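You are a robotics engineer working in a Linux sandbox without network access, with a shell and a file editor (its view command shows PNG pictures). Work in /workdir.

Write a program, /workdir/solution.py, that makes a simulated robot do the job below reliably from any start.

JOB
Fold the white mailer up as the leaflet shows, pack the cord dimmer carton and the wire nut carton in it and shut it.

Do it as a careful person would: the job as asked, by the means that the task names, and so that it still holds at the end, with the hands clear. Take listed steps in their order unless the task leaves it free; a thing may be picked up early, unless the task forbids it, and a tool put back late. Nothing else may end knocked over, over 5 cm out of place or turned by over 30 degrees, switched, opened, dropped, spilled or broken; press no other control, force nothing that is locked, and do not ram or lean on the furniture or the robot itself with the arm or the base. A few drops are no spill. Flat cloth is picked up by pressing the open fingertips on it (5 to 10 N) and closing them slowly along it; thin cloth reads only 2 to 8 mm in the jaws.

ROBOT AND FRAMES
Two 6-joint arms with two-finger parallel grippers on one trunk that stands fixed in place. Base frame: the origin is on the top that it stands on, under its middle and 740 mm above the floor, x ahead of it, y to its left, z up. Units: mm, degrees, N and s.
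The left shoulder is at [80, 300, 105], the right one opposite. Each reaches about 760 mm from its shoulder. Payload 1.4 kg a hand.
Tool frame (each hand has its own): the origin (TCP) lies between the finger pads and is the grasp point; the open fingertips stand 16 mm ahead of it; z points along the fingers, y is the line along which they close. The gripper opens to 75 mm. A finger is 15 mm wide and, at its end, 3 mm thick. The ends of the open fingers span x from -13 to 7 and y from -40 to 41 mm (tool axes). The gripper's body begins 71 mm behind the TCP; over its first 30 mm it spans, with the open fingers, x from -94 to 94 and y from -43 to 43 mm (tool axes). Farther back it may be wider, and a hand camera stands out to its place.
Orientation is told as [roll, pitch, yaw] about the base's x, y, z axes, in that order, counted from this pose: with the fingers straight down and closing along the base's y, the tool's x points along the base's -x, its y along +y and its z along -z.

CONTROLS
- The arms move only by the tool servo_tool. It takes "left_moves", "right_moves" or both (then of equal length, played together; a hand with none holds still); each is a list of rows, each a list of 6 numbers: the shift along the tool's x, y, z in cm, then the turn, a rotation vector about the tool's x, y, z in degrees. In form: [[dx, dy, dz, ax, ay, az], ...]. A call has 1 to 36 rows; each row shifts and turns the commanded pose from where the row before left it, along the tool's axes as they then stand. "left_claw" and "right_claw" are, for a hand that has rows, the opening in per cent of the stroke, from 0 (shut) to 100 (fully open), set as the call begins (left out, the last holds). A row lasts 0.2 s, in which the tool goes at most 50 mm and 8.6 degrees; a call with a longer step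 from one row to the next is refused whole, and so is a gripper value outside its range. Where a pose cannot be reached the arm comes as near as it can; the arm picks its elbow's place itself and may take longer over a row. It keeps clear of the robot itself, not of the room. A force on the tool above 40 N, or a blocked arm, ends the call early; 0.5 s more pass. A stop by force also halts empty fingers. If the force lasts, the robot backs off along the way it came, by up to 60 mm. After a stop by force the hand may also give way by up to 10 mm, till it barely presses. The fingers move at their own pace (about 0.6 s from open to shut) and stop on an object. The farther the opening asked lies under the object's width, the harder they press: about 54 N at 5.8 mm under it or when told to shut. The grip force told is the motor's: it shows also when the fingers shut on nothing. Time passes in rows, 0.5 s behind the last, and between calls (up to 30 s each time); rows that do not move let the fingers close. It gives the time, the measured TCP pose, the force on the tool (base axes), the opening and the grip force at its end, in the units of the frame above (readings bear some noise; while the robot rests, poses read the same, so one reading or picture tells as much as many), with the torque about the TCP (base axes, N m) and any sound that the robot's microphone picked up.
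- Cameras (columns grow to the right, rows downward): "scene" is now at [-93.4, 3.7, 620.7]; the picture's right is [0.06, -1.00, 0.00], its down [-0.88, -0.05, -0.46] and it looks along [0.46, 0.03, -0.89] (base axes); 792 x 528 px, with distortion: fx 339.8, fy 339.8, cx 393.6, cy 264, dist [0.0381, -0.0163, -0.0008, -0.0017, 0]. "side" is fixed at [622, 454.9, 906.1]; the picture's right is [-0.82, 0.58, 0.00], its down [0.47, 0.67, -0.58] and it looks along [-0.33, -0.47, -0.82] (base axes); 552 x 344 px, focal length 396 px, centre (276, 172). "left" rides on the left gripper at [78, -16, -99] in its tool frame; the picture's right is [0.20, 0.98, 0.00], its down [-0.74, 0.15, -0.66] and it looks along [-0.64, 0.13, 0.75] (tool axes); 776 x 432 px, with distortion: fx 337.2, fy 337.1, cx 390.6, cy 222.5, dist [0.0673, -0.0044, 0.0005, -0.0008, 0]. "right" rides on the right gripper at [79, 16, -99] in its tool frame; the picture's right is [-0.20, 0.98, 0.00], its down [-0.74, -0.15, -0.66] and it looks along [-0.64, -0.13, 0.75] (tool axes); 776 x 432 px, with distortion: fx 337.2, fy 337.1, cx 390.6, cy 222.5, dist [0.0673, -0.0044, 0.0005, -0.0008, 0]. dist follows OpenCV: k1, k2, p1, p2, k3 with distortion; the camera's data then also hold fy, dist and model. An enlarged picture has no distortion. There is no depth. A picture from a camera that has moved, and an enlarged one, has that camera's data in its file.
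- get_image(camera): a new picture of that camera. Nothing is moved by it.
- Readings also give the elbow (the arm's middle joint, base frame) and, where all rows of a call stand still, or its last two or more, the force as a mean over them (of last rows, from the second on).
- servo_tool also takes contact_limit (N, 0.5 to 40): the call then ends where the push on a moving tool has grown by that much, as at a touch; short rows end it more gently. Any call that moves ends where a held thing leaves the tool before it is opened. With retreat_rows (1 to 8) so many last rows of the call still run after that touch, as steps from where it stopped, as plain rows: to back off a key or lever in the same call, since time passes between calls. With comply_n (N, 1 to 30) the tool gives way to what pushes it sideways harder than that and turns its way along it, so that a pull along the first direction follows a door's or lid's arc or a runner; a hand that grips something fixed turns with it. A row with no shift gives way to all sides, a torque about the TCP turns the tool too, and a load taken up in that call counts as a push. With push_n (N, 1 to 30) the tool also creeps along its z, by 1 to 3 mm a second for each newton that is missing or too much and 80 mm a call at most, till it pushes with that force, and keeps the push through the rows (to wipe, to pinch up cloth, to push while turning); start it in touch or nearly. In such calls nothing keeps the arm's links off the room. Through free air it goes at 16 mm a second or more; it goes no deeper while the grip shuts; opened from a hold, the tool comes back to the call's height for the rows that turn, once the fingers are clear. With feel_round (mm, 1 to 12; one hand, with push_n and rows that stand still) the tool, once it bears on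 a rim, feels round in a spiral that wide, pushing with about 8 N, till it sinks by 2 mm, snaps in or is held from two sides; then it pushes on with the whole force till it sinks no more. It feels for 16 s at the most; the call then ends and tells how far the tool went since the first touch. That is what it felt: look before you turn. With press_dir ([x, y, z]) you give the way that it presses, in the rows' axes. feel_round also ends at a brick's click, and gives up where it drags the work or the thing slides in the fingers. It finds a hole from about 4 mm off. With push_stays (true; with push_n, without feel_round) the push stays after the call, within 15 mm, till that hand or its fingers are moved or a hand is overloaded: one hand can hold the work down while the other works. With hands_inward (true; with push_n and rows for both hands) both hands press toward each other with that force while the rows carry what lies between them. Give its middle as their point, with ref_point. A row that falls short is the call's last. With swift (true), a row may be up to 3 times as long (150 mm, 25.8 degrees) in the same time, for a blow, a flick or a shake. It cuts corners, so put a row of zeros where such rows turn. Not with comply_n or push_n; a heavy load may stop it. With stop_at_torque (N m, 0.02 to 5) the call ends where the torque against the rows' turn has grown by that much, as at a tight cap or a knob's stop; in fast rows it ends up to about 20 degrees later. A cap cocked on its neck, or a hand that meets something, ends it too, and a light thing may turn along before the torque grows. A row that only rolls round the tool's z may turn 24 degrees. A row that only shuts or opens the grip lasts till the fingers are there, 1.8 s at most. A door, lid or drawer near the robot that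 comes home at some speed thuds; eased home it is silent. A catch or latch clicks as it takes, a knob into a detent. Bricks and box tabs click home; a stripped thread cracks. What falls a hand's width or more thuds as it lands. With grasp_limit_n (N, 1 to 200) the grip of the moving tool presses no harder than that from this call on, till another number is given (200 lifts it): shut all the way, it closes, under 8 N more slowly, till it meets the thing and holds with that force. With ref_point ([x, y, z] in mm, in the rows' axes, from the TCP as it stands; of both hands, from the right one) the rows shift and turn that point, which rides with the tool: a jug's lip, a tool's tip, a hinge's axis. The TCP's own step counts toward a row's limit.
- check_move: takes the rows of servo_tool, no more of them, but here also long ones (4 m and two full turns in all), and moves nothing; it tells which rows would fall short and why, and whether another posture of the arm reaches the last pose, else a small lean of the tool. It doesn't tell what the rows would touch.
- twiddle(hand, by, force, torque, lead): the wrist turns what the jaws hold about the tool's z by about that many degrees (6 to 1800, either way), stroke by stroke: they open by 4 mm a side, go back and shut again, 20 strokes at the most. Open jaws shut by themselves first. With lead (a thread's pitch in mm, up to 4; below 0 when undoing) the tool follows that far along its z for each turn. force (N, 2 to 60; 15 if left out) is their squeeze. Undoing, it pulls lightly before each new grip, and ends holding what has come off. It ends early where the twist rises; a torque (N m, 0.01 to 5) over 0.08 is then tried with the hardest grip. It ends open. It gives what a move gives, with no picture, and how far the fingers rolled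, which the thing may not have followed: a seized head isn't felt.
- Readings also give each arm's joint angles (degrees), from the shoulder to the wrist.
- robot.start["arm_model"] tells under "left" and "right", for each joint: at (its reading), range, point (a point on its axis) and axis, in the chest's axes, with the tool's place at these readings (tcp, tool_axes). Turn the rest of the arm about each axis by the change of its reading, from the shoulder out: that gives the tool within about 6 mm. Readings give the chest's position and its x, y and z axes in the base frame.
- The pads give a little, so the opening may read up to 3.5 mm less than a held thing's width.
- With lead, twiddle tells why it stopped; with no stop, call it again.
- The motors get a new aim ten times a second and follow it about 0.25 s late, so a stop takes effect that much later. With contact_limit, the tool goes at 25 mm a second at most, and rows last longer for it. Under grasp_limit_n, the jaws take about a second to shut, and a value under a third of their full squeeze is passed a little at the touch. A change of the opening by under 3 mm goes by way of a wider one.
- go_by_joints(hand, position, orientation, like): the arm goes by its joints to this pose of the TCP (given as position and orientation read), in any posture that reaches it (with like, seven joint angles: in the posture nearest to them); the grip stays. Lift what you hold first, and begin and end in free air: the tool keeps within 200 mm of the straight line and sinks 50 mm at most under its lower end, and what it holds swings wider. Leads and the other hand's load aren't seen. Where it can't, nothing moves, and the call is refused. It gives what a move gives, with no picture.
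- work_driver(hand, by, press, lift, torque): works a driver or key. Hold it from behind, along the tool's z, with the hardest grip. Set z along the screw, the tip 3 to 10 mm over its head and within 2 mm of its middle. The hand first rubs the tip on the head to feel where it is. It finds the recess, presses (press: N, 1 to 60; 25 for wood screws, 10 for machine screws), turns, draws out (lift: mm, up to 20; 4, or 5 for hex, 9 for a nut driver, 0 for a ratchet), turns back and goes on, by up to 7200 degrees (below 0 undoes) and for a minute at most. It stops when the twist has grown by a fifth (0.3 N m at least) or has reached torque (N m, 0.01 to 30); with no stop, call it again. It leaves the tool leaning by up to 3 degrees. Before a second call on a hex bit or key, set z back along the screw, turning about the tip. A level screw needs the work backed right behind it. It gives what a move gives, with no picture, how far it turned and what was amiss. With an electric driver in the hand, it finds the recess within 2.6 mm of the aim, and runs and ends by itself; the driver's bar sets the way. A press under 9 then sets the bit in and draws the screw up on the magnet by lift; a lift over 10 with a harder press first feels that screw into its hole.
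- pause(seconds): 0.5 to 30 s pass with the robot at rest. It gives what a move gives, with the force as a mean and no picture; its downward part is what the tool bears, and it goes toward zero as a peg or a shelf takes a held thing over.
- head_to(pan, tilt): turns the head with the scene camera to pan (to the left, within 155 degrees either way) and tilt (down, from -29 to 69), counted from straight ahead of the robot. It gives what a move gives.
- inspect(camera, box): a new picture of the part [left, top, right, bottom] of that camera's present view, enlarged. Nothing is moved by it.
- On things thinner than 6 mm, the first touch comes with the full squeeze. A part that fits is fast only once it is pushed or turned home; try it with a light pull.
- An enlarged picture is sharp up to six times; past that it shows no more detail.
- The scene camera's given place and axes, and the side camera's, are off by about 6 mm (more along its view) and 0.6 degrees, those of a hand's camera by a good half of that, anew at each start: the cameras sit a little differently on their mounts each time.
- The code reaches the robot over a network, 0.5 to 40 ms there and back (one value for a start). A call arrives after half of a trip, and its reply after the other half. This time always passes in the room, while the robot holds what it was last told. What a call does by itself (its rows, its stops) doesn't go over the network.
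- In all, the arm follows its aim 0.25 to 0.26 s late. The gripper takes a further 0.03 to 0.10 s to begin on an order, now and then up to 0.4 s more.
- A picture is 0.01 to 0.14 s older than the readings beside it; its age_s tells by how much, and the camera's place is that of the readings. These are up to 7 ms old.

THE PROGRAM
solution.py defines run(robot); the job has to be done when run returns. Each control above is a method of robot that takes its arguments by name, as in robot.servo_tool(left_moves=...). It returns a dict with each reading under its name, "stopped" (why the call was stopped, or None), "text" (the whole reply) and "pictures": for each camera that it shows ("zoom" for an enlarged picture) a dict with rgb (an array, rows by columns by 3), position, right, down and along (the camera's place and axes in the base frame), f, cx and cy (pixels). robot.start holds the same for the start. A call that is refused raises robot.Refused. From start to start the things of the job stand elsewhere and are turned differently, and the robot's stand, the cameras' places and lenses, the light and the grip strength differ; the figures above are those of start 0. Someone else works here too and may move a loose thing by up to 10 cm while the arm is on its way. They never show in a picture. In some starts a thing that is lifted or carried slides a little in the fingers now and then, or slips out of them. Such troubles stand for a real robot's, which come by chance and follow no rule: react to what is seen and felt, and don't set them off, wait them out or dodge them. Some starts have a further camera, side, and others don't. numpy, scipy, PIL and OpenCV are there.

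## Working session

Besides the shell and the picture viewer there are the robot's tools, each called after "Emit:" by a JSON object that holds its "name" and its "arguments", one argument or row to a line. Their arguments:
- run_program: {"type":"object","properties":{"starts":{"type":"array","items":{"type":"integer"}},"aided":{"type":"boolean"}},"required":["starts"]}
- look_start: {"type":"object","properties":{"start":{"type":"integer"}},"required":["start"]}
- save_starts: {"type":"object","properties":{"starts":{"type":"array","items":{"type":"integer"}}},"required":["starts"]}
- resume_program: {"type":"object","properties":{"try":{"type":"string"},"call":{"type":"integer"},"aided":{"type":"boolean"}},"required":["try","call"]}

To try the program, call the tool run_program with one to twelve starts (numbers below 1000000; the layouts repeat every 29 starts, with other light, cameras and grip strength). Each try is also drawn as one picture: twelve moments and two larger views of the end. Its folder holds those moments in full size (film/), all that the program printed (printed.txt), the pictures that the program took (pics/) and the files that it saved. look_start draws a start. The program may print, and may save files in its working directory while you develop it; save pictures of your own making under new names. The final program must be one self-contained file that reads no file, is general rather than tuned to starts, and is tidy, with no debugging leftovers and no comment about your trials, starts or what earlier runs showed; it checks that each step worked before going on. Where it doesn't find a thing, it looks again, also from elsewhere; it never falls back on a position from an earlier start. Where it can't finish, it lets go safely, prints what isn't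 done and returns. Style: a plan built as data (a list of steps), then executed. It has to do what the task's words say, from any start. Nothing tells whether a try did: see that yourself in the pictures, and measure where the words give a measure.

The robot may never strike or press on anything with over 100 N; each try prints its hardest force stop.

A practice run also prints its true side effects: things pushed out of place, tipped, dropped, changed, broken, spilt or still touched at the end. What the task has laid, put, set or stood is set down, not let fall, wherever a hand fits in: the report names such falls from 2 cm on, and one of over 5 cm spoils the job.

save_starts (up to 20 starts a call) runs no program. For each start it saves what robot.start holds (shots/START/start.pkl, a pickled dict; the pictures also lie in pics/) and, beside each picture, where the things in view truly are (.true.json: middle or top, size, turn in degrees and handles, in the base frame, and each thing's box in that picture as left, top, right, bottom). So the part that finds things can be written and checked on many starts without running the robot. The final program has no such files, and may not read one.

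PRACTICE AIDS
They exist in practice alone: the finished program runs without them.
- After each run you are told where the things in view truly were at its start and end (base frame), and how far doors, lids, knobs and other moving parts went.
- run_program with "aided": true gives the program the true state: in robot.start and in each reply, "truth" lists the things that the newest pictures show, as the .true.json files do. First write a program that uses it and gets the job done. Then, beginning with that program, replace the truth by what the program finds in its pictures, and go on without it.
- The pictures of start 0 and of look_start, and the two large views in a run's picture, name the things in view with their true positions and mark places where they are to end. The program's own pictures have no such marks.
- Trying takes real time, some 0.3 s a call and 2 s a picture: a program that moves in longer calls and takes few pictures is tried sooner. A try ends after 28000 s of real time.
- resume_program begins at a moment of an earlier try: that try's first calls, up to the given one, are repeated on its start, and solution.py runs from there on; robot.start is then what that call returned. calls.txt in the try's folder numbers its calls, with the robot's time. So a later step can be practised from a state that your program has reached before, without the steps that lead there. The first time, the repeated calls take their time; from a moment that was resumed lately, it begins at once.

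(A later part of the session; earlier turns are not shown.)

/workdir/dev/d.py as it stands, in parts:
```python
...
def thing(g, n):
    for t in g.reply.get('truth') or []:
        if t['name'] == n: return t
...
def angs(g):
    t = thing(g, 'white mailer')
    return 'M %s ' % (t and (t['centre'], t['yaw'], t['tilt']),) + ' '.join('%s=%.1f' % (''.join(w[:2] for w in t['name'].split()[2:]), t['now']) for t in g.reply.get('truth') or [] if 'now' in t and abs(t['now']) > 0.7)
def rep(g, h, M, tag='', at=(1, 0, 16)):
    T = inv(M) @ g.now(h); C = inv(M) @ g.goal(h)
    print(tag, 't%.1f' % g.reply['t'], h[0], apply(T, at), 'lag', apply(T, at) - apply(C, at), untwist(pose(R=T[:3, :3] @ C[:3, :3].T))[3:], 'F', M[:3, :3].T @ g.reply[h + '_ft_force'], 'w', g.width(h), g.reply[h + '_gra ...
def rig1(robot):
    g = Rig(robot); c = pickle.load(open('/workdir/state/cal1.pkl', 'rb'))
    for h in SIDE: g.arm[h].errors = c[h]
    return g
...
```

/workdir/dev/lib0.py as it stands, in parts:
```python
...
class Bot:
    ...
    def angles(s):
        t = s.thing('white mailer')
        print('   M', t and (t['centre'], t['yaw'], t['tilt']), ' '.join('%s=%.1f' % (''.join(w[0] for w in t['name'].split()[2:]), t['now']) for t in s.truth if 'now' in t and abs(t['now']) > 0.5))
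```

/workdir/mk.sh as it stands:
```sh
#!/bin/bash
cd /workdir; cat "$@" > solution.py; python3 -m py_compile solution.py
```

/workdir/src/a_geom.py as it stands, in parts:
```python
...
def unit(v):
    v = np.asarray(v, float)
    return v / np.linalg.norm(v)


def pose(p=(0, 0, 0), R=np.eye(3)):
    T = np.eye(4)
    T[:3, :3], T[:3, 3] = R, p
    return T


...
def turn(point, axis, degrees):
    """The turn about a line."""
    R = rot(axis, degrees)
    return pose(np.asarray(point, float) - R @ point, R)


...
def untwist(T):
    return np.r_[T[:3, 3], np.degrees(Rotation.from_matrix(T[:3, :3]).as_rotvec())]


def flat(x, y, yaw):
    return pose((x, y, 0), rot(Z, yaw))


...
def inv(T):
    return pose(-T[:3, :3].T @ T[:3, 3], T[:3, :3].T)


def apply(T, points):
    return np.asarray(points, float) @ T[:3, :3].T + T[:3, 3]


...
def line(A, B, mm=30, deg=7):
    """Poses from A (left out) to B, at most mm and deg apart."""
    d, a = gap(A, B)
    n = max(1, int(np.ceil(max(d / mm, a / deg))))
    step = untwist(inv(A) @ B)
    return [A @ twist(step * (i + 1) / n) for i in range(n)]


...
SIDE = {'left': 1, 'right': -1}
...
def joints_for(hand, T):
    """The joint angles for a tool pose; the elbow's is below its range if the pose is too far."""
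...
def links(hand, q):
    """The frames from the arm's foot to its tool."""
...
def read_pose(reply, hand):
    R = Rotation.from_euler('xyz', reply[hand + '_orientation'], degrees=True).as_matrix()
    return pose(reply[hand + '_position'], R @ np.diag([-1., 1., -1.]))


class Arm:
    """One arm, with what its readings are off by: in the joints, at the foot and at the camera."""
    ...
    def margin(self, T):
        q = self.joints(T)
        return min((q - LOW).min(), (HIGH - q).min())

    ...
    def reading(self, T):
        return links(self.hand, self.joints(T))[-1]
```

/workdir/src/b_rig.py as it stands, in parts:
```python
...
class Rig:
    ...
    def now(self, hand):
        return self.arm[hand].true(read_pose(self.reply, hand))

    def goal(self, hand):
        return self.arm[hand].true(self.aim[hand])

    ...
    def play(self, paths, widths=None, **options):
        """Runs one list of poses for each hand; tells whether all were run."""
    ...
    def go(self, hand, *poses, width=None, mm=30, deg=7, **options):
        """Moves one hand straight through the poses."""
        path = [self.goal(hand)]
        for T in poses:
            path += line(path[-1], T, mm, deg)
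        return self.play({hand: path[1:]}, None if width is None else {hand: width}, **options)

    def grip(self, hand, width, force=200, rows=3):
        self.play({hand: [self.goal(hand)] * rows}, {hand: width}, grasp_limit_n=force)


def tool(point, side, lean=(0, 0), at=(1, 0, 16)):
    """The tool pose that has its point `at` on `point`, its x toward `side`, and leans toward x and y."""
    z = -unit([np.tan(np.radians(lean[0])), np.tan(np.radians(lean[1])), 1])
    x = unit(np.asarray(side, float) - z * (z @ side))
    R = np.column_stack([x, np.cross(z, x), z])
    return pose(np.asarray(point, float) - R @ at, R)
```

Emit:
{"name": "resume_program", "arguments": {
  "try": "022_start1",
  "call": 24,
  "aided": true
}}

```text
start 1: the program ran to its end; ended at 139 s after 47 calls; force stops 0; side effects: none; picture: runs/023_start1/film.png
truly, at the start (base frame, mm): white mailer middle [296.0, 7.0, 2.0], turned 95.0 degrees; cord dimmer carton middle [250.0, 429.0, 9.0], turned 46.0 degrees; white mailer inside top [292.0, 7.0, 3.0], turned 95.0 degrees; wire nut carton middle [250.0, -322.0, 9.0], turned -56.0 degrees; white mailer left inner wall middle [314.0, -181.0, 2.0], turned to -0.0 degrees (shut 90.0, open 0.0); white mailer left wall top middle [311.0, -147.0, 2.0], turned to -0.0 degrees (shut 90.0, open 0.0); yellow t-shirt middle [50.0, 578.0, 35.0], its own corners (two of the hem, then the upper outer ends) [[77.0, 536.0, 1.0], [40.0, 576.0, 1.0], [77.0, 691.0, 1.0], [86.0, 608.0, 1.0]], the middle of its top edge [71.0, 610.0, 58.0], 16% lying open; white mailer left front ear middle [388.0, -92.0, 2.0], turned to -0.0 degrees (shut 90.0, open 0.0); white mailer left outer wall middle [308.0, -112.0, 2.0], turned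 to -0.0 degrees (shut 90.0, open 0.0); white mailer left back ear middle [225.0, -108.0, 2.0], turned to 0.0 degrees (shut 90.0, open 0.0); white mailer right inner wall middle [278.0, 195.0, 2.0], turned to -0.0 degrees (shut 90.0, open 0.0); white mailer front wall middle [378.0, 15.0, 2.0], turned to 0.0 degrees (shut 90.0, open 0.0); white mailer left lid wing middle [142.0, -108.0, 2.0], turned to 0.0 degrees (shut 90.0, open 0.0); white mailer right wall top middle [281.0, 161.0, 2.0], turned to -0.0 degrees (shut 90.0, open 0.0); white mailer back wall middle [213.0, -1.0, 2.0], turned to -0.0 degrees (shut 90.0, open 0.0); white mailer right outer wall middle [285.0, 127.0, 2.0], turned to -0.0 degrees (shut 90.0, open 0.0)
truly, at the end (base frame, mm): white mailer middle [283.0, 6.0, 2.0], turned 96.0 degrees; cord dimmer carton middle [250.0, 429.0, 9.0], turned 46.0 degrees; white mailer inside top [279.0, 6.0, 3.0], turned 96.0 degrees; wire nut carton middle [250.0, -322.0, 9.0], turned -56.0 degrees; white mailer front wall middle [342.0, 12.0, 32.0], turned to 76.1 degrees (shut 90.0, open 0.0); white mailer right front ear middle [331.0, 119.0, 31.0], turned to -1.1 degrees (shut 90.0, open 0.0); white mailer right outer wall middle [271.0, 126.0, 2.0], turned to 0.4 degrees (shut 90.0, open 0.0); white mailer left front ear middle [352.0, -95.0, 31.0], turned to -1.1 degrees (shut 90.0, open 0.0); white mailer right wall top middle [268.0, 160.0, 2.0], turned to 0.0 degrees (shut 90.0, open 0.0); white mailer back wall middle [200.0, -2.0, 2.0], turned to -0.0 degrees (shut 90.0, open 0.0); white mailer right inner wall middle [265.0, 194.0, 2.0], turned to -0.1 degrees (shut 90.0, open 0.0); white mailer left outer wall middle [295.0, -113.0, 2.0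], turned to 0.0 degrees (shut 90.0, open 0.0); white mailer left inner wall middle [301.0, -182.0, 2.0], turned to -0.0 degrees (shut 90.0, open 0.0); white mailer right back ear middle [191.0, 105.0, 2.0], turned to 0.4 degrees (shut 90.0, open 0.0); white mailer left wall top middle [298.0, -148.0, 2.0], turned to 0.0 degrees (shut 90.0, open 0.0); white mailer left back ear middle [212.0, -109.0, 2.0], turned to 0.3 degrees (shut 90.0, open 0.0)
truly, parts that move: white mailer left inner wall turns from 90 (shut) to 0 (open) degrees: -0 at the start, -0.1 to -0 on the way, -0 at the end; white mailer left wall top turns from 90 (shut) to 0 (open) degrees: -0 at the start, -0.1 to -0 on the way, 0 at the end; white mailer left front ear turns from 90 (shut) to 0 (open) degrees: -0 at the start, -5 to -0 on the way, -1.1 at the end; white mailer left outer wall turns from 90 (shut) to 0 (open) degrees: -0 at the start, -0.2 to 0.5 on the way, 0 at the end; white mailer left back ear turns from 90 (shut) to 0 (open) degrees: 0 at the start, 0 to 0.4 on the way, 0.3 at the end; white mailer right inner wall turns from 90 (shut) to 0 (open) degrees: -0 at the start, -0.2 to -0 on the way, -0.1 at the end; white mailer front wall turns from 90 (shut) to 0 (open) degrees: 0 at the start, 0 to 140.7 on the way, 76.1 at the end; white mailer left lid wing turns from 90 (shut) to 0 (open) degrees: 0 at the start, 0 to 0 on the way, 0 at the end
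 M ([296.0, 7.0, 7.0], 95.0, 5) frwa=83.9 bawa=3.9
fold 90 t54.4 l [48.1 40.  15.8] lag [-3.4 -0.   0.3] [-0.2  0.8 -0.1] F [ 0.4  0.1 -0.1] w 2.2 54.1  M ([296.0, 7.0, 7.0], 95.0, 5) frwa=83.9 bawa=3.9
[-0.04, 0.14, -0.05]
back t77.4 l [48.1 40.1 15.9] lag [-3.4  0.1  0.4] [-0.2  0.8 -0.1] F [-0.2  0.   0.6] w 2.2 54.0  M ([296.0, 7.0, 7.0], 95.0, 5) frwa=83.9 bawa=3.9
[-0.02, 0.09, -0.04]
FREE 90 wait 20 t79.9 l [83.8 40.8 76.4] lag [-1.7  0.8 -1.6] [-0.1  0.4 -0. ] F [-0.5  0.3 -0.6] w 74.9 0.0  M ([288.0, 6.0, 2.0], 95.0, 0) frwa=45.4
pinch t85.7 l [50.6 39.1 15.5] lag [-0.9 -0.9 -0. ] [ 0.1  0.2 -0.2] F [ 0.1  0.9 -0.5] w 2.2 56.9  M ([287.0, 5.0, 7.0], 95.0, 5) frwa=84.2 bawa=3.9
fold 120 t88.2 l [44.3 38.6 11.8] lag [-0.2 -1.4 -1.8] [-0.2  0.7  0. ] F [0.7 0.1 0.2] w 2.2 57.0  M ([283.0, 5.0, 5.0], 95.0, 4) frwa=114.7 bawa=3.8
[-0.06, 0.13, -0.06]
back t90.8 l [49.3 39.4 15. ] lag [-2.2 -0.6 -0.5] [0.1 0.2 0.3] F [-0.5  1.9 -0.3] w 1.9 57.3  M ([286.0, 5.0, 7.0], 95.0, 5) frwa=84.7 bawa=3.5
[-0.02, 0.09, -0.09]
FREE 120 wait 0 t92.9 l [83.3 39.6 75.7] lag [-2.2 -0.4 -2.3] [ 0.   0.3 -0.2] F [-1.2  0.7 -0.2] w 74.9 0.1  M ([284.0, 4.0, 2.0], 96.0, 0) frwa=59.1
pinch t98.7 l [47.9 41.  15.3] lag [-3.6  1.  -0.2] [0.2 0.9 0.3] F [-0.1  0.8  0.9] w 1.9 56.7  M ([279.0, 5.0, 2.0], 95.0, 0) frwa=88.8
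fold 120 t101.2 l [43.5 38.  13.8] lag [-1.  -2.   0.1] [-0.   0.5 -0.1] F [-0.6 -2.2  4.2] w 2.2 56.8  M ([282.0, 3.0, 2.0], 95.0, 0) frwa=119.0
[0.14, 0.17, 0.12]
back t124.2 l [50.5 40.  15. ] lag [-1.  -0.  -0.5] [0.1 0.1 0.3] F [-2.   0.2  0.3] w 1.9 56.5  M ([283.0, 4.0, 2.0], 95.0, 0) frwa=89.8
[0.03, 0.01, -0.04]
FREE 120 wait 20 t126.3 l [83.7 38.9 76.8] lag [-1.8 -1.1 -1.2] [-0.   0.2  0.3] F [-0.5  1.5 -0.6] w 74.9 0.0  M ([283.0, 4.0, 2.0], 95.0, 0) frwa=70.3
pinch t132.1 l [50.4 39.2 15.6] lag [-1.1 -0.8  0.1] [ 0.1  0.3 -0.1] F [-1.5  1.4  0. ] w 1.9 57.0  M ([281.0, 5.0, 2.0], 95.0, 0) frwa=89.2
fold 145 t134.6 l [40.9 39.  13.5] lag [ 0.9 -1.   4. ] [-0.3 -0.7  0.2] F [-2.7  0.6  9.7] w 2.4 56.7  M ([282.0, 5.0, 4.0], 95.0, 3) frwa=140.7 rifrea=-5.1 bawa=2.6 lefrea=-5.0
[-0.26, 0.77, 0.03]
back t137.1 l [51.4 40.5 15.6] lag [-0.1  0.5  0.1] [-0.  -0.1  0.4] F [-1.4  1.2  0. ] w 1.9 56.7  M ([283.0, 6.0, 2.0], 96.0, 0) frwa=89.9 rifrea=-1.1 lefrea=-1.1
[0.05, 0.02, 0.02]
FREE 145 wait 0 t139.2 l [84.2 38.8 75. ] lag [-1.3 -1.2 -3. ] [ 0.   0.3 -0. ] F [-0.5 -0.5 -0.9] w 74.9 0.1  M ([283.0, 6.0, 2.0], 96.0, 0) frwa=76.1 rifrea=-1.1 lefrea=-1.1
```

```bash
cd /workdir; head -12 runs/023_start1/printed.txt
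```

```text
down t40.0 l [86.9 39.2  5.8] lag [ 1.6 -0.8  4.5] [-0.4 -0.6  0.3] F [ 1.7 -2.9 10.4] w 74.9 0.1  M ([301.0, 9.0, 2.0], 95.0, 0) frwa=28.4
w t41.3 l [82.2 39.1  5.5] lag [ 3.9 -0.9  4.8] [-0.2 -0.9  0.1] F [ 2.3 -1.   7.3] w 59.8 0.2  M ([303.0, 10.0, 2.0], 95.0, 0) frwa=28.4
w t42.0 l [79.4 39.2  8.2] lag [ 8.  -0.8  8.2] [-0.1 -1.9 -0.2] F [ 3.2 -1.1 14.8] w 46.1 7.3  M ([303.0, 10.0, 2.0], 95.0, 0) frwa=41.4
  TEXT stopped in row 1 (left hand): the held thing left the tool; the commanded pose is now the measured one
w t43.1 l [69.3 41.9  6. ] lag [0. 0. 0.] [0. 0. 0.] F [0.4 0.1 0.2] w 33.6 1.7 stopped in row 1 (left hand): the held thing left the tool; the commanded pose is now the measured one M ([303.0, 10.0, 2.0], 95.0, 1) frwa=62.9
w t43.9 l [61.4 40.9  2.9] lag [3.9 0.9 4.3] [ 0.3 -1.1 -0.4] F [ 1.8 -0.8  8.7] w 14.4 1.8  M ([306.0, 10.0, 2.0], 95.0, 0) frwa=82.5
w t44.6 l [56.4 41.1  2.2] lag [5.9 1.1 4.2] [ 0.4 -1.4 -0.3] F [ 1.9 -0.8  9.4] w 2.2 57.6  M ([307.0, 10.0, 2.0], 95.0, 0) frwa=96.2
FREE 90 t46.6 l [86.4 41.4 76.9] lag [ 0.9  1.4 -1.1] [-0.2 -0.   0.1] F [-1.8  1.6 -0.8] w 74.9 0.0  M ([299.0, 9.0, 2.0], 95.0, 0) frwa=47.1
pinch t51.8 l [48.2 39.9 15.8] lag [-3.3 -0.1  0.3] [-0.2  0.8 -0.1] F [0.7 0.3 1. ] w 2.2 54.2  M ([296.0, 7.0, 7.0], 95.0, 5) frwa=83.9 bawa=3.9
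fold 90 t54.4 l [48.1 40.  15.8] lag [-3.4 -0.   0.3] [-0.2  0.8 -0.1] F [ 0.4  0.1 -0.1] w 2.2 54.1  M ([296.0, 7.0, 7.0], 95.0, 5) frwa=83.9 bawa=3.9
[-0.04, 0.14, -0.05]
back t77.4 l [48.1 40.1 15.9] lag [-3.4  0.1  0.4] [-0.2  0.8 -0.1] F [-0.2  0.   0.6] w 2.2 54.0  M ([296.0, 7.0, 7.0], 95.0, 5) frwa=83.9 bawa=3.9
```

View /workdir/runs/023_start1/film.png

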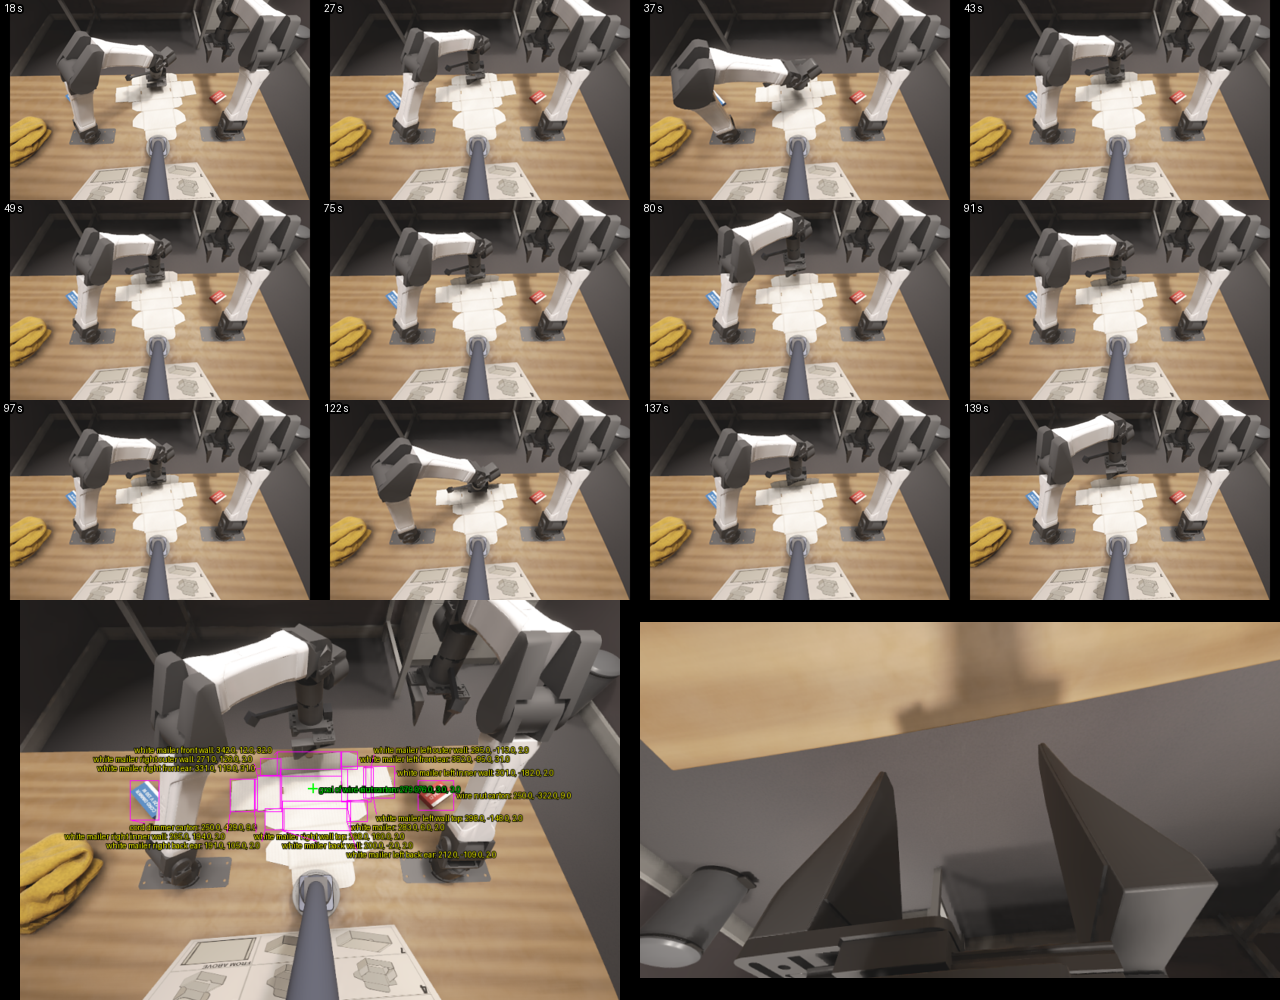

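```bash
cd /workdir
cat > dev/f2.py <<'EOF'
def run(robot):
    g = rig1(robot); M = flat(283, 6, 5.6); h = 'left'
    W = lambda a, r=25: M @ turn([51.5, 0, 1.5], -Y, a - 90) @ tool([51.5, 40, 1.5 + r], Y, at=(1, 0, 16))
    for b, wait in ((140, 5), (140, 10), (140, 20), (140, 60), (140, 120)):
        g.go(h, W(85, 80), W(85, 28), width=60); g.grip(h, 0)
        g.play({h: [W(k, 28) for k in np.linspace(90, b, 10)]}); rep(g, h, M, 'fold %d' % b); print(g.reply[h + '_moment'])
        for k in range(0, wait, 30): g.reply = robot.pause(seconds=min(30, wait - k))
        print(g.reply[h + '_moment'])
        g.play({h: [W(k, 28) for k in np.linspace(b, 92, 10)]})
        g.grip(h, 60); g.go(h, W(90, 80)); print('FREE', wait, angs(g)); g.reply = robot.pause(seconds=6); print(angs(g))
        M = flat(*thing(g, 'white mailer')['centre'][:2], 5.6)
EOF
./mk.sh src/a_geom.py src/b_rig.py dev/d.py dev/f2.py; cat runs/023_start1/calls.txt | tail -1
```

```text
71 139.2 s servo_tool
```

Emit:
{"name": "resume_program", "arguments": {
  "try": "023_start1",
  "call": 71,
  "aided": true
}}

```text
start 1: the program ran to its end; ended at 442 s after 44 calls; force stops 0; side effects: none; picture: runs/024_start1/film.png
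truly, at the start (base frame, mm): white mailer middle [296.0, 7.0, 2.0], turned 95.0 degrees; cord dimmer carton middle [250.0, 429.0, 9.0], turned 46.0 degrees; white mailer inside top [292.0, 7.0, 3.0], turned 95.0 degrees; wire nut carton middle [250.0, -322.0, 9.0], turned -56.0 degrees; white mailer left inner wall middle [314.0, -181.0, 2.0], turned to -0.0 degrees (shut 90.0, open 0.0); white mailer left wall top middle [311.0, -147.0, 2.0], turned to -0.0 degrees (shut 90.0, open 0.0); yellow t-shirt middle [50.0, 578.0, 35.0], its own corners (two of the hem, then the upper outer ends) [[77.0, 536.0, 1.0], [40.0, 576.0, 1.0], [77.0, 691.0, 1.0], [86.0, 608.0, 1.0]], the middle of its top edge [71.0, 610.0, 58.0], 16% lying open; white mailer left front ear middle [388.0, -92.0, 2.0], turned to -0.0 degrees (shut 90.0, open 0.0); white mailer left outer wall middle [308.0, -112.0, 2.0], turned to -0.0 degrees (shut 90.0, open 0.0); white mailer left back ear middle [225.0, -108.0, 2.0], turned to 0.0 degrees (shut 90.0, open 0.0); white mailer right inner wall middle [278.0, 195.0, 2.0], turned to -0.0 degrees (shut 90.0, open 0.0); white mailer front wall middle [378.0, 15.0, 2.0], turned to 0.0 degrees (shut 90.0, open 0.0); white mailer left lid wing middle [142.0, -108.0, 2.0], turned to 0.0 degrees (shut 90.0, open 0.0); white mailer right wall top middle [281.0, 161.0, 2.0], turned to -0.0 degrees (shut 90.0, open 0.0); white mailer back wall middle [213.0, -1.0, 2.0], turned to -0.0 degrees (shut 90.0, open 0.0); white mailer right outer wall middle [285.0, 127.0, 2.0], turned to -0.0 degrees (shut 90.0, open 0.0)
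truly, at the end (base frame, mm): white mailer middle [298.0, 3.0, 2.0], turned 96.0 degrees; cord dimmer carton middle [250.0, 429.0, 9.0], turned 46.0 degrees; white mailer inside top [294.0, 3.0, 3.0], turned 96.0 degrees; wire nut carton middle [250.0, -322.0, 9.0], turned -56.0 degrees; white mailer front wall middle [353.0, 8.0, 32.0], turned to 81.9 degrees (shut 90.0, open 0.0); white mailer right front ear middle [343.0, 116.0, 31.0], turned to -1.1 degrees (shut 90.0, open 0.0); white mailer right outer wall middle [286.0, 122.0, 2.0], turned to 0.3 degrees (shut 90.0, open 0.0); white mailer right wall top middle [282.0, 157.0, 2.0], turned to 0.0 degrees (shut 90.0, open 0.0); white mailer left front ear middle [364.0, -99.0, 31.0], turned to -1.1 degrees (shut 90.0, open 0.0); white mailer back wall middle [215.0, -5.0, 2.0], turned to -0.0 degrees (shut 90.0, open 0.0); white mailer right back ear middle [206.0, 102.0, 2.0], turned to 0.3 degrees (shut 90.0, open 0.0); white mailer right inner wall middle [279.0, 191.0, 2.0], turned to -0.1 degrees (shut 90.0, open 0.0); white mailer left inner wall middle [316.0, -185.0, 2.0], turned to -0.1 degrees (shut 90.0, open 0.0); white mailer left outer wall middle [309.0, -116.0, 2.0], turned to 0.1 degrees (shut 90.0, open 0.0); white mailer left wall top middle [313.0, -151.0, 2.0], turned to -0.0 degrees (shut 90.0, open 0.0); white mailer left back ear middle [227.0, -112.0, 2.0], turned to 0.3 degrees (shut 90.0, open 0.0)
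truly, parts that move: white mailer left inner wall turns from 90 (shut) to 0 (open) degrees: -0 at the start, -0.1 to -0 on the way, -0.1 at the end; white mailer left wall top turns from 90 (shut) to 0 (open) degrees: -0 at the start, -0.1 to -0 on the way, -0 at the end; white mailer left front ear turns from 90 (shut) to 0 (open) degrees: -0 at the start, -6.1 to -0 on the way, -1.1 at the end; white mailer left outer wall turns from 90 (shut) to 0 (open) degrees: -0 at the start, -0.2 to 0.5 on the way, 0.1 at the end; white mailer left back ear turns from 90 (shut) to 0 (open) degrees: 0 at the start, 0 to 0.4 on the way, 0.3 at the end; white mailer right inner wall turns from 90 (shut) to 0 (open) degrees: -0 at the start, -0.2 to -0 on the way, -0.1 at the end; white mailer front wall turns from 90 (shut) to 0 (open) degrees: 0 at the start, 0 to 140.7 on the way, 81.9 at the end; white mailer left lid wing turns from 90 (shut) to 0 (open) degrees: 0 at the start, 0 to 0 on the way, 0 at the end
fold 140 t144.3 l [32.  40.4 22.6] lag [1.9 0.4 3.1] [-0.2  0.2 -0.1] F [0.2 1.1 2.1] w 2.2 57.3  M ([284.0, 7.0, 3.0], 95.0, 2) frwa=137.7 rifrea=-2.6 bawa=1.5 lefrea=-2.6
[-0.19, 0.22, -0.08]
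[-0.07, 0.12, 0.02]
FREE 5 M ([285.0, 7.0, 2.0], 96.0, 0) frwa=80.1 rifrea=-1.2 lefrea=-1.2
M ([285.0, 7.0, 2.0], 96.0, 0) frwa=80.1 rifrea=-1.2 lefrea=-1.2
fold 140 t166.5 l [31.9 39.7 22.2] lag [ 1.8 -0.3  2.7] [-0.4  0.2 -0.2] F [-0.3  0.2  2.4] w 2.2 57.0  M ([286.0, 7.0, 3.0], 95.0, 1) frwa=137.9 rifrea=-2.7 bawa=1.4 lefrea=-2.7
[-0.21, 0.23, -0.12]
[-0.17, 0.15, -0.01]
FREE 10 M ([288.0, 7.0, 2.0], 96.0, 0) frwa=80.9 rifrea=-1.2 lefrea=-1.2
M ([288.0, 7.0, 2.0], 96.0, 0) frwa=80.9 rifrea=-1.2 lefrea=-1.2
fold 140 t193.6 l [32.2 39.  23.7] lag [ 2.2 -1.   4.2] [-0.6 -0.2 -0.1] F [-0.1 -2.6  2.8] w 2.2 57.3  M ([292.0, 6.0, 3.0], 96.0, 1) frwa=138.2 rifrea=-2.9 bawa=1.4 lefrea=-2.9
[0.13, 0.3, 0.18]
[-0.09, 0.22, 0.02]
FREE 20 M ([291.0, 6.0, 2.0], 96.0, 0) frwa=81.3 rifrea=-1.2 lefrea=-1.2
M ([291.0, 6.0, 2.0], 96.0, 0) frwa=81.3 rifrea=-1.2 lefrea=-1.2
fold 140 t230.7 l [32.2 39.5 23.7] lag [ 2.2 -0.5  4.2] [-0.3  0.2  0.1] F [-0.9  1.3  2.4] w 2.2 57.2  M ([295.0, 3.0, 3.0], 96.0, 1) frwa=137.9 rifrea=-2.7 bawa=1.4 lefrea=-2.7
[-0.25, 0.2, -0.18]
[-0.1, 0.16, 0.01]
FREE 60 M ([294.0, 4.0, 2.0], 96.0, 0) frwa=81.3 rifrea=-1.2 lefrea=-1.2
M ([294.0, 4.0, 2.0], 96.0, 0) frwa=81.3 rifrea=-1.2 lefrea=-1.2
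fold 140 t308.3 l [32.1 39.  23.3] lag [ 2.1 -1.   3.8] [-0.3  0.3  0.1] F [-0.3  1.2  3. ] w 2.2 57.6  M ([298.0, 3.0, 2.0], 96.0, 1) frwa=138.3 rifrea=-3.0 bawa=0.9 lefrea=-3.0
[-0.13, 0.26, -0.13]
[-0.06, 0.17, -0.01]
FREE 120 M ([298.0, 3.0, 2.0], 96.0, 0) frwa=81.9 rifrea=-1.1 lefrea=-1.1
M ([298.0, 3.0, 2.0], 96.0, 0) frwa=81.9 rifrea=-1.1 lefrea=-1.1
```

```bash
cd /workdir
cat > src/c_card.py <<'EOF'


# ---------------------------------------------------------------- the mailer
# Its frame lies under the middle of its floor, x toward the front wall. Outlines are those of the flat blank.

def both_halves(half):
    return half + [(x, -y) for x, y in reversed(half)]


def mailer_panels():
    """For each panel: its parent, a point on its crease, the crease's axis and its outline."""
    panels = {
        'floor': (None, None, None, both_halves([(51.5, 88.3), (-51.5, 88.3)])),
        'front': ('floor', (51.5, 0), -Y, both_halves([(114.6, 86.5), (51.5, 86.5)])),
        'back': ('floor', (-51.5, 0), Y, both_halves([(-51.5, 86.5), (-114.5, 86.5)])),
        'lid': ('back', (-114.5, 0), Y, both_halves([(-114.5, 78.5), (-213.6, 78.5)])),
        'flap': ('lid', (-213.6, 0), Y, both_halves([(-213.6, 72.7), (-252, 72.7), (-266, 66.8), (-271.9, 53)]))}
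    ear = [(112.8, 85), (111.3, 108.3), (97, 132.7), (54.5, 132.7), (54.5, 85)]
    for hand, s in SIDE.items():
        for name, parent, y, outline in (
                ('front ear', 'front', 85, ear),
                ('back ear', 'back', 85, [(-x, y) for x, y in reversed(ear)]),
                ('outer', 'floor', 88.3, [(53.4, 88.3), (53.4, 151.3), (-53.4, 151.3), (-53.4, 88.3)]),
                ('top', hand + ' outer', 151.3, [(49.4, 151.3), (49.4, 158), (-49.4, 158), (-49.4, 151.3)]),
                ('inner', hand + ' top', 158, [(49.4, 158), (46.3, 219.65), (-46.3, 219.65), (-49.4, 158)]),
                ('wing', 'lid', 77, [(-117, 77), (-122, 94), (-131, 108), (-144, 121), (-160, 131.1), (-189.2, 131.1),
                                     (-208.5, 77)])):
            panels[hand + ' ' + name] = (parent, (0, s * y), s * X, [(a, s * b) for a, b in outline[::s]])
    return panels


PANELS = mailer_panels()


def folded(angles):
    """For each panel, the pose that takes it from the flat blank to where these crease angles put it."""
    frames = {}
    for name, (parent, point, axis, _) in PANELS.items():
        frames[name] = frames[parent] @ turn((*point, 1.5), axis, angles.get(name, 0)) if parent else np.eye(4)
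    return frames
EOF
cat > dev/sim.py <<'EOF'
for f in ('a_geom','b_rig','c_card'): exec(open('/workdir/src/%s.py'%f).read())
from scipy.spatial import ConvexHull, cKDTree
import itertools
np.set_printoptions(precision=1,suppress=True,linewidth=170)
def box(x0,x1,y0,y1,z0,z1): return np.array(list(itertools.product((x0,x1),(y0,y1),(z0,z1))),float)
def cyl(a,b,r,n=10):
    a,b=np.array(a,float),np.array(b,float); t=unit(b-a); u=unit(np.cross(t,[.3,.5,.81])); v=np.cross(t,u)
    return np.array([p+r*(np.cos(k)*u+np.sin(k)*v) for p in (a,b) for k in np.arange(n)*2*np.pi/n])
FING=[[(7,16,2),(-4,16,2),(7,-12,7),(-29,-12,7)],[(7,-12,7),(-29,-12,7),(7,-42,17),(-56,-42,17)],[(7,-42,17),(-56,-42,17),(7,-60,26),(-96,-58,26)]]
def parts(h,w):
    P={}
    for s,n in ((1,'f+'),(-1,'f-')):
        for k,F in enumerate(FING): P[n+str(k)]=np.array([(x,s*(w/2+y),z) for x,z,t in F for y in (0,t)],float)
    P['body']=box(-96,7,-43,43,-90,-62); P['wrist']=cyl((-44,0,-90),(-44,0,-195),31)
    cy=-16*SIDE[h]; P['stalk']=cyl((0,0,-105),(80,cy,-108),7,6); P['cam']=cyl((74,cy+1,-95),(94,cy-3,-118),17,8)
    return P
def sample(V,d):
    H=ConvexHull(V); out=[]
    for s in H.simplices:
        a,b,c=V[s]; n=int(max(np.linalg.norm(b-a),np.linalg.norm(c-a),np.linalg.norm(c-b))/d)+1
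        out+=[a+(b-a)*i/n+(c-a)*j/n for i in range(n+1) for j in range(n+1-i)]
    out=np.array(out); _,i=np.unique(np.round(out/(d*.8)),axis=0,return_index=True)
    return np.vstack([V,out[i]])
_c={}
def cloud(h,w):
    k=(h,round(w))
    if k not in _c:
        P=parts(h,w); S={n:sample(V,3.5 if n[-1]=='0' else 7) for n,V in P.items()}
        _c[k]=(np.vstack(list(S.values())),np.array([n for n,v in S.items() for _ in v]))
    return _c[k]
def armpts(h,T):
    F=links(h,joints_for(h,T)); o=[f[:3,3] for f in F]
    return np.vstack([np.linspace(o[1],o[2],10),np.linspace(o[2],o[3],10),np.linspace(o[3],o[4],4)])
PL={}
for n,(_,_,_,o) in PANELS.items():
    o=np.array(o,float); E=ConvexHull(o).equations; PL[n]=E
def pdist(n,F,P):
    q=apply(inv(F),P); d=(q[:,:2]@PL[n][:,:2].T+PL[n][:,2]).max(1); z=abs(q[:,2]-1.5)-1.5
    return np.where((d>0)&(z>0),np.hypot(d,z),np.maximum(d,z))
def clear(h,T,w,M,ang,skip=(),tips=(),other=None):
    """smallest clearances: dict name->(mm,part). tips: panels that the finger ends may touch"""
    P,N=cloud(h,w); tipm=(P[:,2]>-13); P=apply(T,P); out={}; A=armpts(h,T)
    for n,F in folded(ang).items():
        if n in skip: continue
        d=pdist(n,M@F,P)
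        if n in tips: d=d+tipm*50
        i=d.argmin(); out[n]=(d[i],N[i]); da=pdist(n,M@F,A).min()-36
        if da<d[i]: out[n]=(da,'arm')
    z=P[:,2]+tipm*50; i=z.argmin(); out['table']=(z[i],N[i])
    Q=np.vstack([P,A]); r=np.r_[np.zeros(len(P)),np.full(len(A),36)]
    out['mast']=((np.hypot(Q[:,0]+np.maximum(Q[:,2]-60,0)*.15,Q[:,1])-np.where(Q[:,2]<90,50,22)-r).min()-15,'')
    out['joints']=(Arm(h).margin(T),'')
    if other is not None:
        oh='left' if h=='right' else 'right'; P2=apply(other[0],cloud(oh,other[1])[0][::2]); A2=armpts(oh,other[0])
        t=cKDTree(P2); out['hand']=(min(t.query(P[::3])[0].min(),t.query(A)[0].min()-36,cKDTree(P).query(A2)[0].min()-36,cKDTree(A).query(A2)[0].min()-72)-20,'')
    return out
def worst(c,n=3): return ' '.join('%s:%.0f%s'%(k,v[0],'/'+v[1] if v[1] else '') for k,v in sorted(c.items(),key=lambda kv:kv[1][0])[:n])
def shapes(M,ang,hands):
    S=[]
    for n,F in folded(ang).items():
        o=np.array(PANELS[n][3],float); S.append((apply(M@F,np.vstack([np.c_[o,np.full(len(o),z)] for z in (0,3)])),(235,235,235)))
    for h,(T,w) in hands.items():
        col=(220,130,90) if h=='left' else (90,120,230)
        S+=[(apply(T,V),col) for V in parts(h,w).values()]
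        o=[f[:3,3] for f in links(h,joints_for(h,T))]; S+=[(cyl(o[k],o[k+1],28),col) for k in (1,2,3)]
    S.append((cyl((0,0,0),(0,0,60),50),(90,90,90))); S.append((cyl((0,0,60),(-40,0,330),18),(90,90,90)))
    return S
def render(S,az,el,c,sc=1.0,size=(420,340)):
    W,H=size; d=-np.array([np.cos(np.radians(el))*np.cos(np.radians(az)),np.cos(np.radians(el))*np.sin(np.radians(az)),np.sin(np.radians(el))]); r=unit(np.cross(d,Z)); u=np.cross(d,r); R=np.array([r,u,d])
    img=np.full((H,W,3),(120,160,190),'u1'); zb=np.full((H,W),1e9); yy,xx=np.mgrid[:H,:W]
    for V,col in S:
        q=(V-c)@R.T*sc+[W/2,H/2,0]; Hh=ConvexHull(q)
        for s,e in zip(Hh.simplices,Hh.equations):
            if e[2]>-1e-3: continue
            m=np.zeros((H,W),'u1'); cv2.fillConvexPoly(m,(q[s,:2]*16).astype('i4'),1,shift=4); m=m>0
            z=np.clip(-(e[0]*xx[m]+e[1]*yy[m]+e[3])/e[2],q[s,2].min(),q[s,2].max()); ok=z<zb[m]; i=(yy[m][ok],xx[m][ok]); zb[i]=z[ok]; img[i]=np.array(col)*(0.45+0.55*abs(e[:3]@unit([.4,.6,.7])))
    g=cv2.morphologyEx(np.minimum(zb,2000).astype('f4'),cv2.MORPH_GRADIENT,np.ones((2,2))); img[g>8]=0
    return img
def sheet(scenes,views=((0,5),(90,5),(180,89)),c=(290,0,80),sc=0.8,size=(420,340)):
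    cv2.imwrite('/workdir/pics/t.png',np.vstack([np.hstack([render(shapes(*s),a,e,np.array(c),sc,size) for a,e in views]) for s in scenes]))
EOF
cat > dev/ov.py <<'EOF'
exec(open('/workdir/dev/sim.py').read())
import pickle
def cam_pose(c): return pose(c['position'], Rotation.from_matrix(np.column_stack([c['right'], c['down'], c['along']])).as_matrix())
def project(c, C, P):
    d = (P - C[:3, 3]) @ C[:3, :3]; z = np.maximum(d[:, 2], 5); x, y = d[:, 0] / z, d[:, 1] / z
    if 'dist' in c:
        k1, k2, p1, p2, k3 = c['dist']; r2 = np.minimum(x * x + y * y, 3.5); g = 1 + k1 * r2 + k2 * r2 ** 2 + k3 * r2 ** 3
        x, y = x * g + 2 * p1 * x * y + p2 * (r2 + 2 * x * x), y * g + p1 * (r2 + 2 * y * y) + 2 * p2 * x * y
    return np.column_stack([c['f'] * x + c['cx'], c.get('fy', c['f']) * y + c['cy']])
EOF
cat > dev/f3.py <<'EOF'
def run(robot):
    g = rig1(robot); out = []
    robot.head_to(pan=0, tilt=55)
    g.go('right', tool([230, -330, 130], -Y, (0, -60)), width=75)
    for k, (side, lean, w) in enumerate(((Y, (0, 0), 40), (-X, (0, 0), 40), (Y, (-55, 0), 0))):
        g.go('left', tool([330, 60, 100], side, lean), width=w)
        r = robot.inspect(camera='scene', box=[220, 20, 550, 260]); out.append((g.now('left'), w, r['pictures']['zoom'], None))
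        r = robot.get_image(camera='right'); c = r['pictures']['right']
        out.append((g.now('left'), w, c, g.now('right') @ inv(read_pose(r, 'right'))))
    pickle.dump(out, open('hand.pkl', 'wb'))
    g.go('left', tool([330, 60, 40], -X, (0, 0)), width=0)
    rng = np.random.default_rng(0); res = []
    for k in range(40):
        a = rng.uniform(0, 6.28)
        T = tool([rng.uniform(220, 400), rng.uniform(-120, 30), rng.uniform(20, 100)], [np.cos(a), np.sin(a), 0], (rng.uniform(-40, 10), rng.uniform(-45, 10)))
        if g.arm['right'].margin(T) < 5: continue
        path = line(g.goal('right'), T, 13, 7)[:36]
        if min(g.arm['right'].margin(P) for P in path) < 2: continue
        rd = [g.aim['right']] + [g.arm['right'].reading(P) for P in path]
        r = robot.check_move(right_moves=[[float(v) for v in untwist(inv(A) @ B) * [.1, .1, .1, 1, 1, 1]] for A, B in zip(rd, rd[1:])])
        res.append((g.aim['left'], rd[1:], r['text']))
        if len(res) < 5: print(r['text'][:600], list(r))
    pickle.dump(res, open('chk.pkl', 'wb'))
EOF
./mk.sh src/a_geom.py src/b_rig.py dev/d.py dev/f3.py
```

```text
(no output)
```

Emit:
{"name": "run_program", "arguments": {
  "starts": [1],
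  "aided": true
}}

```text
start 1: the program crashed; ended at 1 s after 1 calls; force stops 0; side effects: none; picture: runs/025_start1/film.png
truly, at the start (base frame, mm): white mailer middle [296.0, 7.0, 2.0], turned 95.0 degrees; cord dimmer carton middle [250.0, 429.0, 9.0], turned 46.0 degrees; white mailer inside top [292.0, 7.0, 3.0], turned 95.0 degrees; wire nut carton middle [250.0, -322.0, 9.0], turned -56.0 degrees; white mailer left inner wall middle [314.0, -181.0, 2.0], turned to -0.0 degrees (shut 90.0, open 0.0); white mailer left wall top middle [311.0, -147.0, 2.0], turned to -0.0 degrees (shut 90.0, open 0.0); yellow t-shirt middle [50.0, 578.0, 35.0], its own corners (two of the hem, then the upper outer ends) [[77.0, 536.0, 1.0], [40.0, 576.0, 1.0], [77.0, 691.0, 1.0], [86.0, 608.0, 1.0]], the middle of its top edge [71.0, 610.0, 58.0], 16% lying open; white mailer left front ear middle [388.0, -92.0, 2.0], turned to -0.0 degrees (shut 90.0, open 0.0); white mailer left outer wall middle [308.0, -112.0, 2.0], turned to -0.0 degrees (shut 90.0, open 0.0); white mailer left back ear middle [225.0, -108.0, 2.0], turned to 0.0 degrees (shut 90.0, open 0.0); white mailer right inner wall middle [278.0, 195.0, 2.0], turned to -0.0 degrees (shut 90.0, open 0.0); white mailer front wall middle [378.0, 15.0, 2.0], turned to 0.0 degrees (shut 90.0, open 0.0); white mailer left lid wing middle [142.0, -108.0, 2.0], turned to 0.0 degrees (shut 90.0, open 0.0); white mailer right wall top middle [281.0, 161.0, 2.0], turned to -0.0 degrees (shut 90.0, open 0.0); white mailer back wall middle [213.0, -1.0, 2.0], turned to -0.0 degrees (shut 90.0, open 0.0); white mailer right outer wall middle [285.0, 127.0, 2.0], turned to -0.0 degrees (shut 90.0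, open 0.0)
truly, at the end (base frame, mm): white mailer middle [296.0, 7.0, 2.0], turned 95.0 degrees; cord dimmer carton middle [250.0, 429.0, 9.0], turned 46.0 degrees; white mailer inside top [292.0, 7.0, 3.0], turned 95.0 degrees; wire nut carton middle [250.0, -322.0, 9.0], turned -56.0 degrees; white mailer left inner wall middle [314.0, -181.0, 2.0], turned to -0.0 degrees (shut 90.0, open 0.0); white mailer left wall top middle [311.0, -147.0, 2.0], turned to -0.0 degrees (shut 90.0, open 0.0); yellow t-shirt middle [50.0, 578.0, 35.0], its own corners (two of the hem, then the upper outer ends) [[77.0, 536.0, 1.0], [40.0, 576.0, 1.0], [77.0, 691.0, 1.0], [86.0, 608.0, 1.0]], the middle of its top edge [71.0, 610.0, 58.0], 16% lying open; white mailer left front ear middle [388.0, -92.0, 2.0], turned to -0.0 degrees (shut 90.0, open 0.0); white mailer left outer wall middle [308.0, -112.0, 2.0], turned to -0.0 degrees (shut 90.0, open 0.0); white mailer left back ear middle [225.0, -108.0, 2.0], turned to 0.0 degrees (shut 90.0, open 0.0); white mailer right inner wall middle [278.0, 195.0, 2.0], turned to -0.0 degrees (shut 90.0, open 0.0); white mailer front wall middle [378.0, 15.0, 2.0], turned to 0.0 degrees (shut 90.0, open 0.0); white mailer left lid wing middle [142.0, -108.0, 2.0], turned to 0.0 degrees (shut 90.0, open 0.0); white mailer right wall top middle [281.0, 161.0, 2.0], turned to -0.0 degrees (shut 90.0, open 0.0); white mailer back wall middle [213.0, -1.0, 2.0], turned to -0.0 degrees (shut 90.0, open 0.0); white mailer right outer wall middle [285.0, 127.0, 2.0], turned to -0.0 degrees (shut 90.0, open 0.0)
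truly, parts that move: white mailer left inner wall turns from 90 (shut) to 0 (open) degrees: -0 at the start, -0 to -0 on the way, -0 at the end; white mailer left wall top turns from 90 (shut) to 0 (open) degrees: -0 at the start, -0 to -0 on the way, -0 at the end; white mailer left front ear turns from 90 (shut) to 0 (open) degrees: -0 at the start, -0 to -0 on the way, -0 at the end; white mailer left outer wall turns from 90 (shut) to 0 (open) degrees: -0 at the start, -0 to -0 on the way, -0 at the end; white mailer left back ear turns from 90 (shut) to 0 (open) degrees: 0 at the start, 0 to 0 on the way, 0 at the end; white mailer right inner wall turns from 90 (shut) to 0 (open) degrees: -0 at the start, -0 to -0 on the way, -0 at the end; white mailer front wall turns from 90 (shut) to 0 (open) degrees: 0 at the start, 0 to 0 on the way, 0 at the end; white mailer left lid wing turns from 90 (shut) to 0 (open) degrees: 0 at the start, 0 to 0 on the way, 0 at the end
Traceback (most recent call last):
  File "solution.py", line 246, in run
    g.go('right', tool([230, -330, 130], -Y, (0, -60)), width=75)
    ~~~~^^^^^^^^^^^^^^^^^^^^^^^^^^^^^^^^^^^^^^^^^^^^^^^^^^^^^^^^^
  File "solution.py", line 199, in go
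    return self.play({hand: path[1:]}, None if width is None else {hand: width}, **options)
           ~~~~~~~~~^^^^^^^^^^^^^^^^^^^^^^^^^^^^^^^^^^^^^^^^^^^^^^^^^^^^^^^^^^^^^^^^^^^^^^^
  File "solution.py", line 236, in _p
    r = _play(self, *a, **k)
  File "solution.py", line 173, in play
    raise Trouble('a pose is out of the %s arm\'s reach' % hand)
<run_path>.Trouble: a pose is out of the right arm's reach
```

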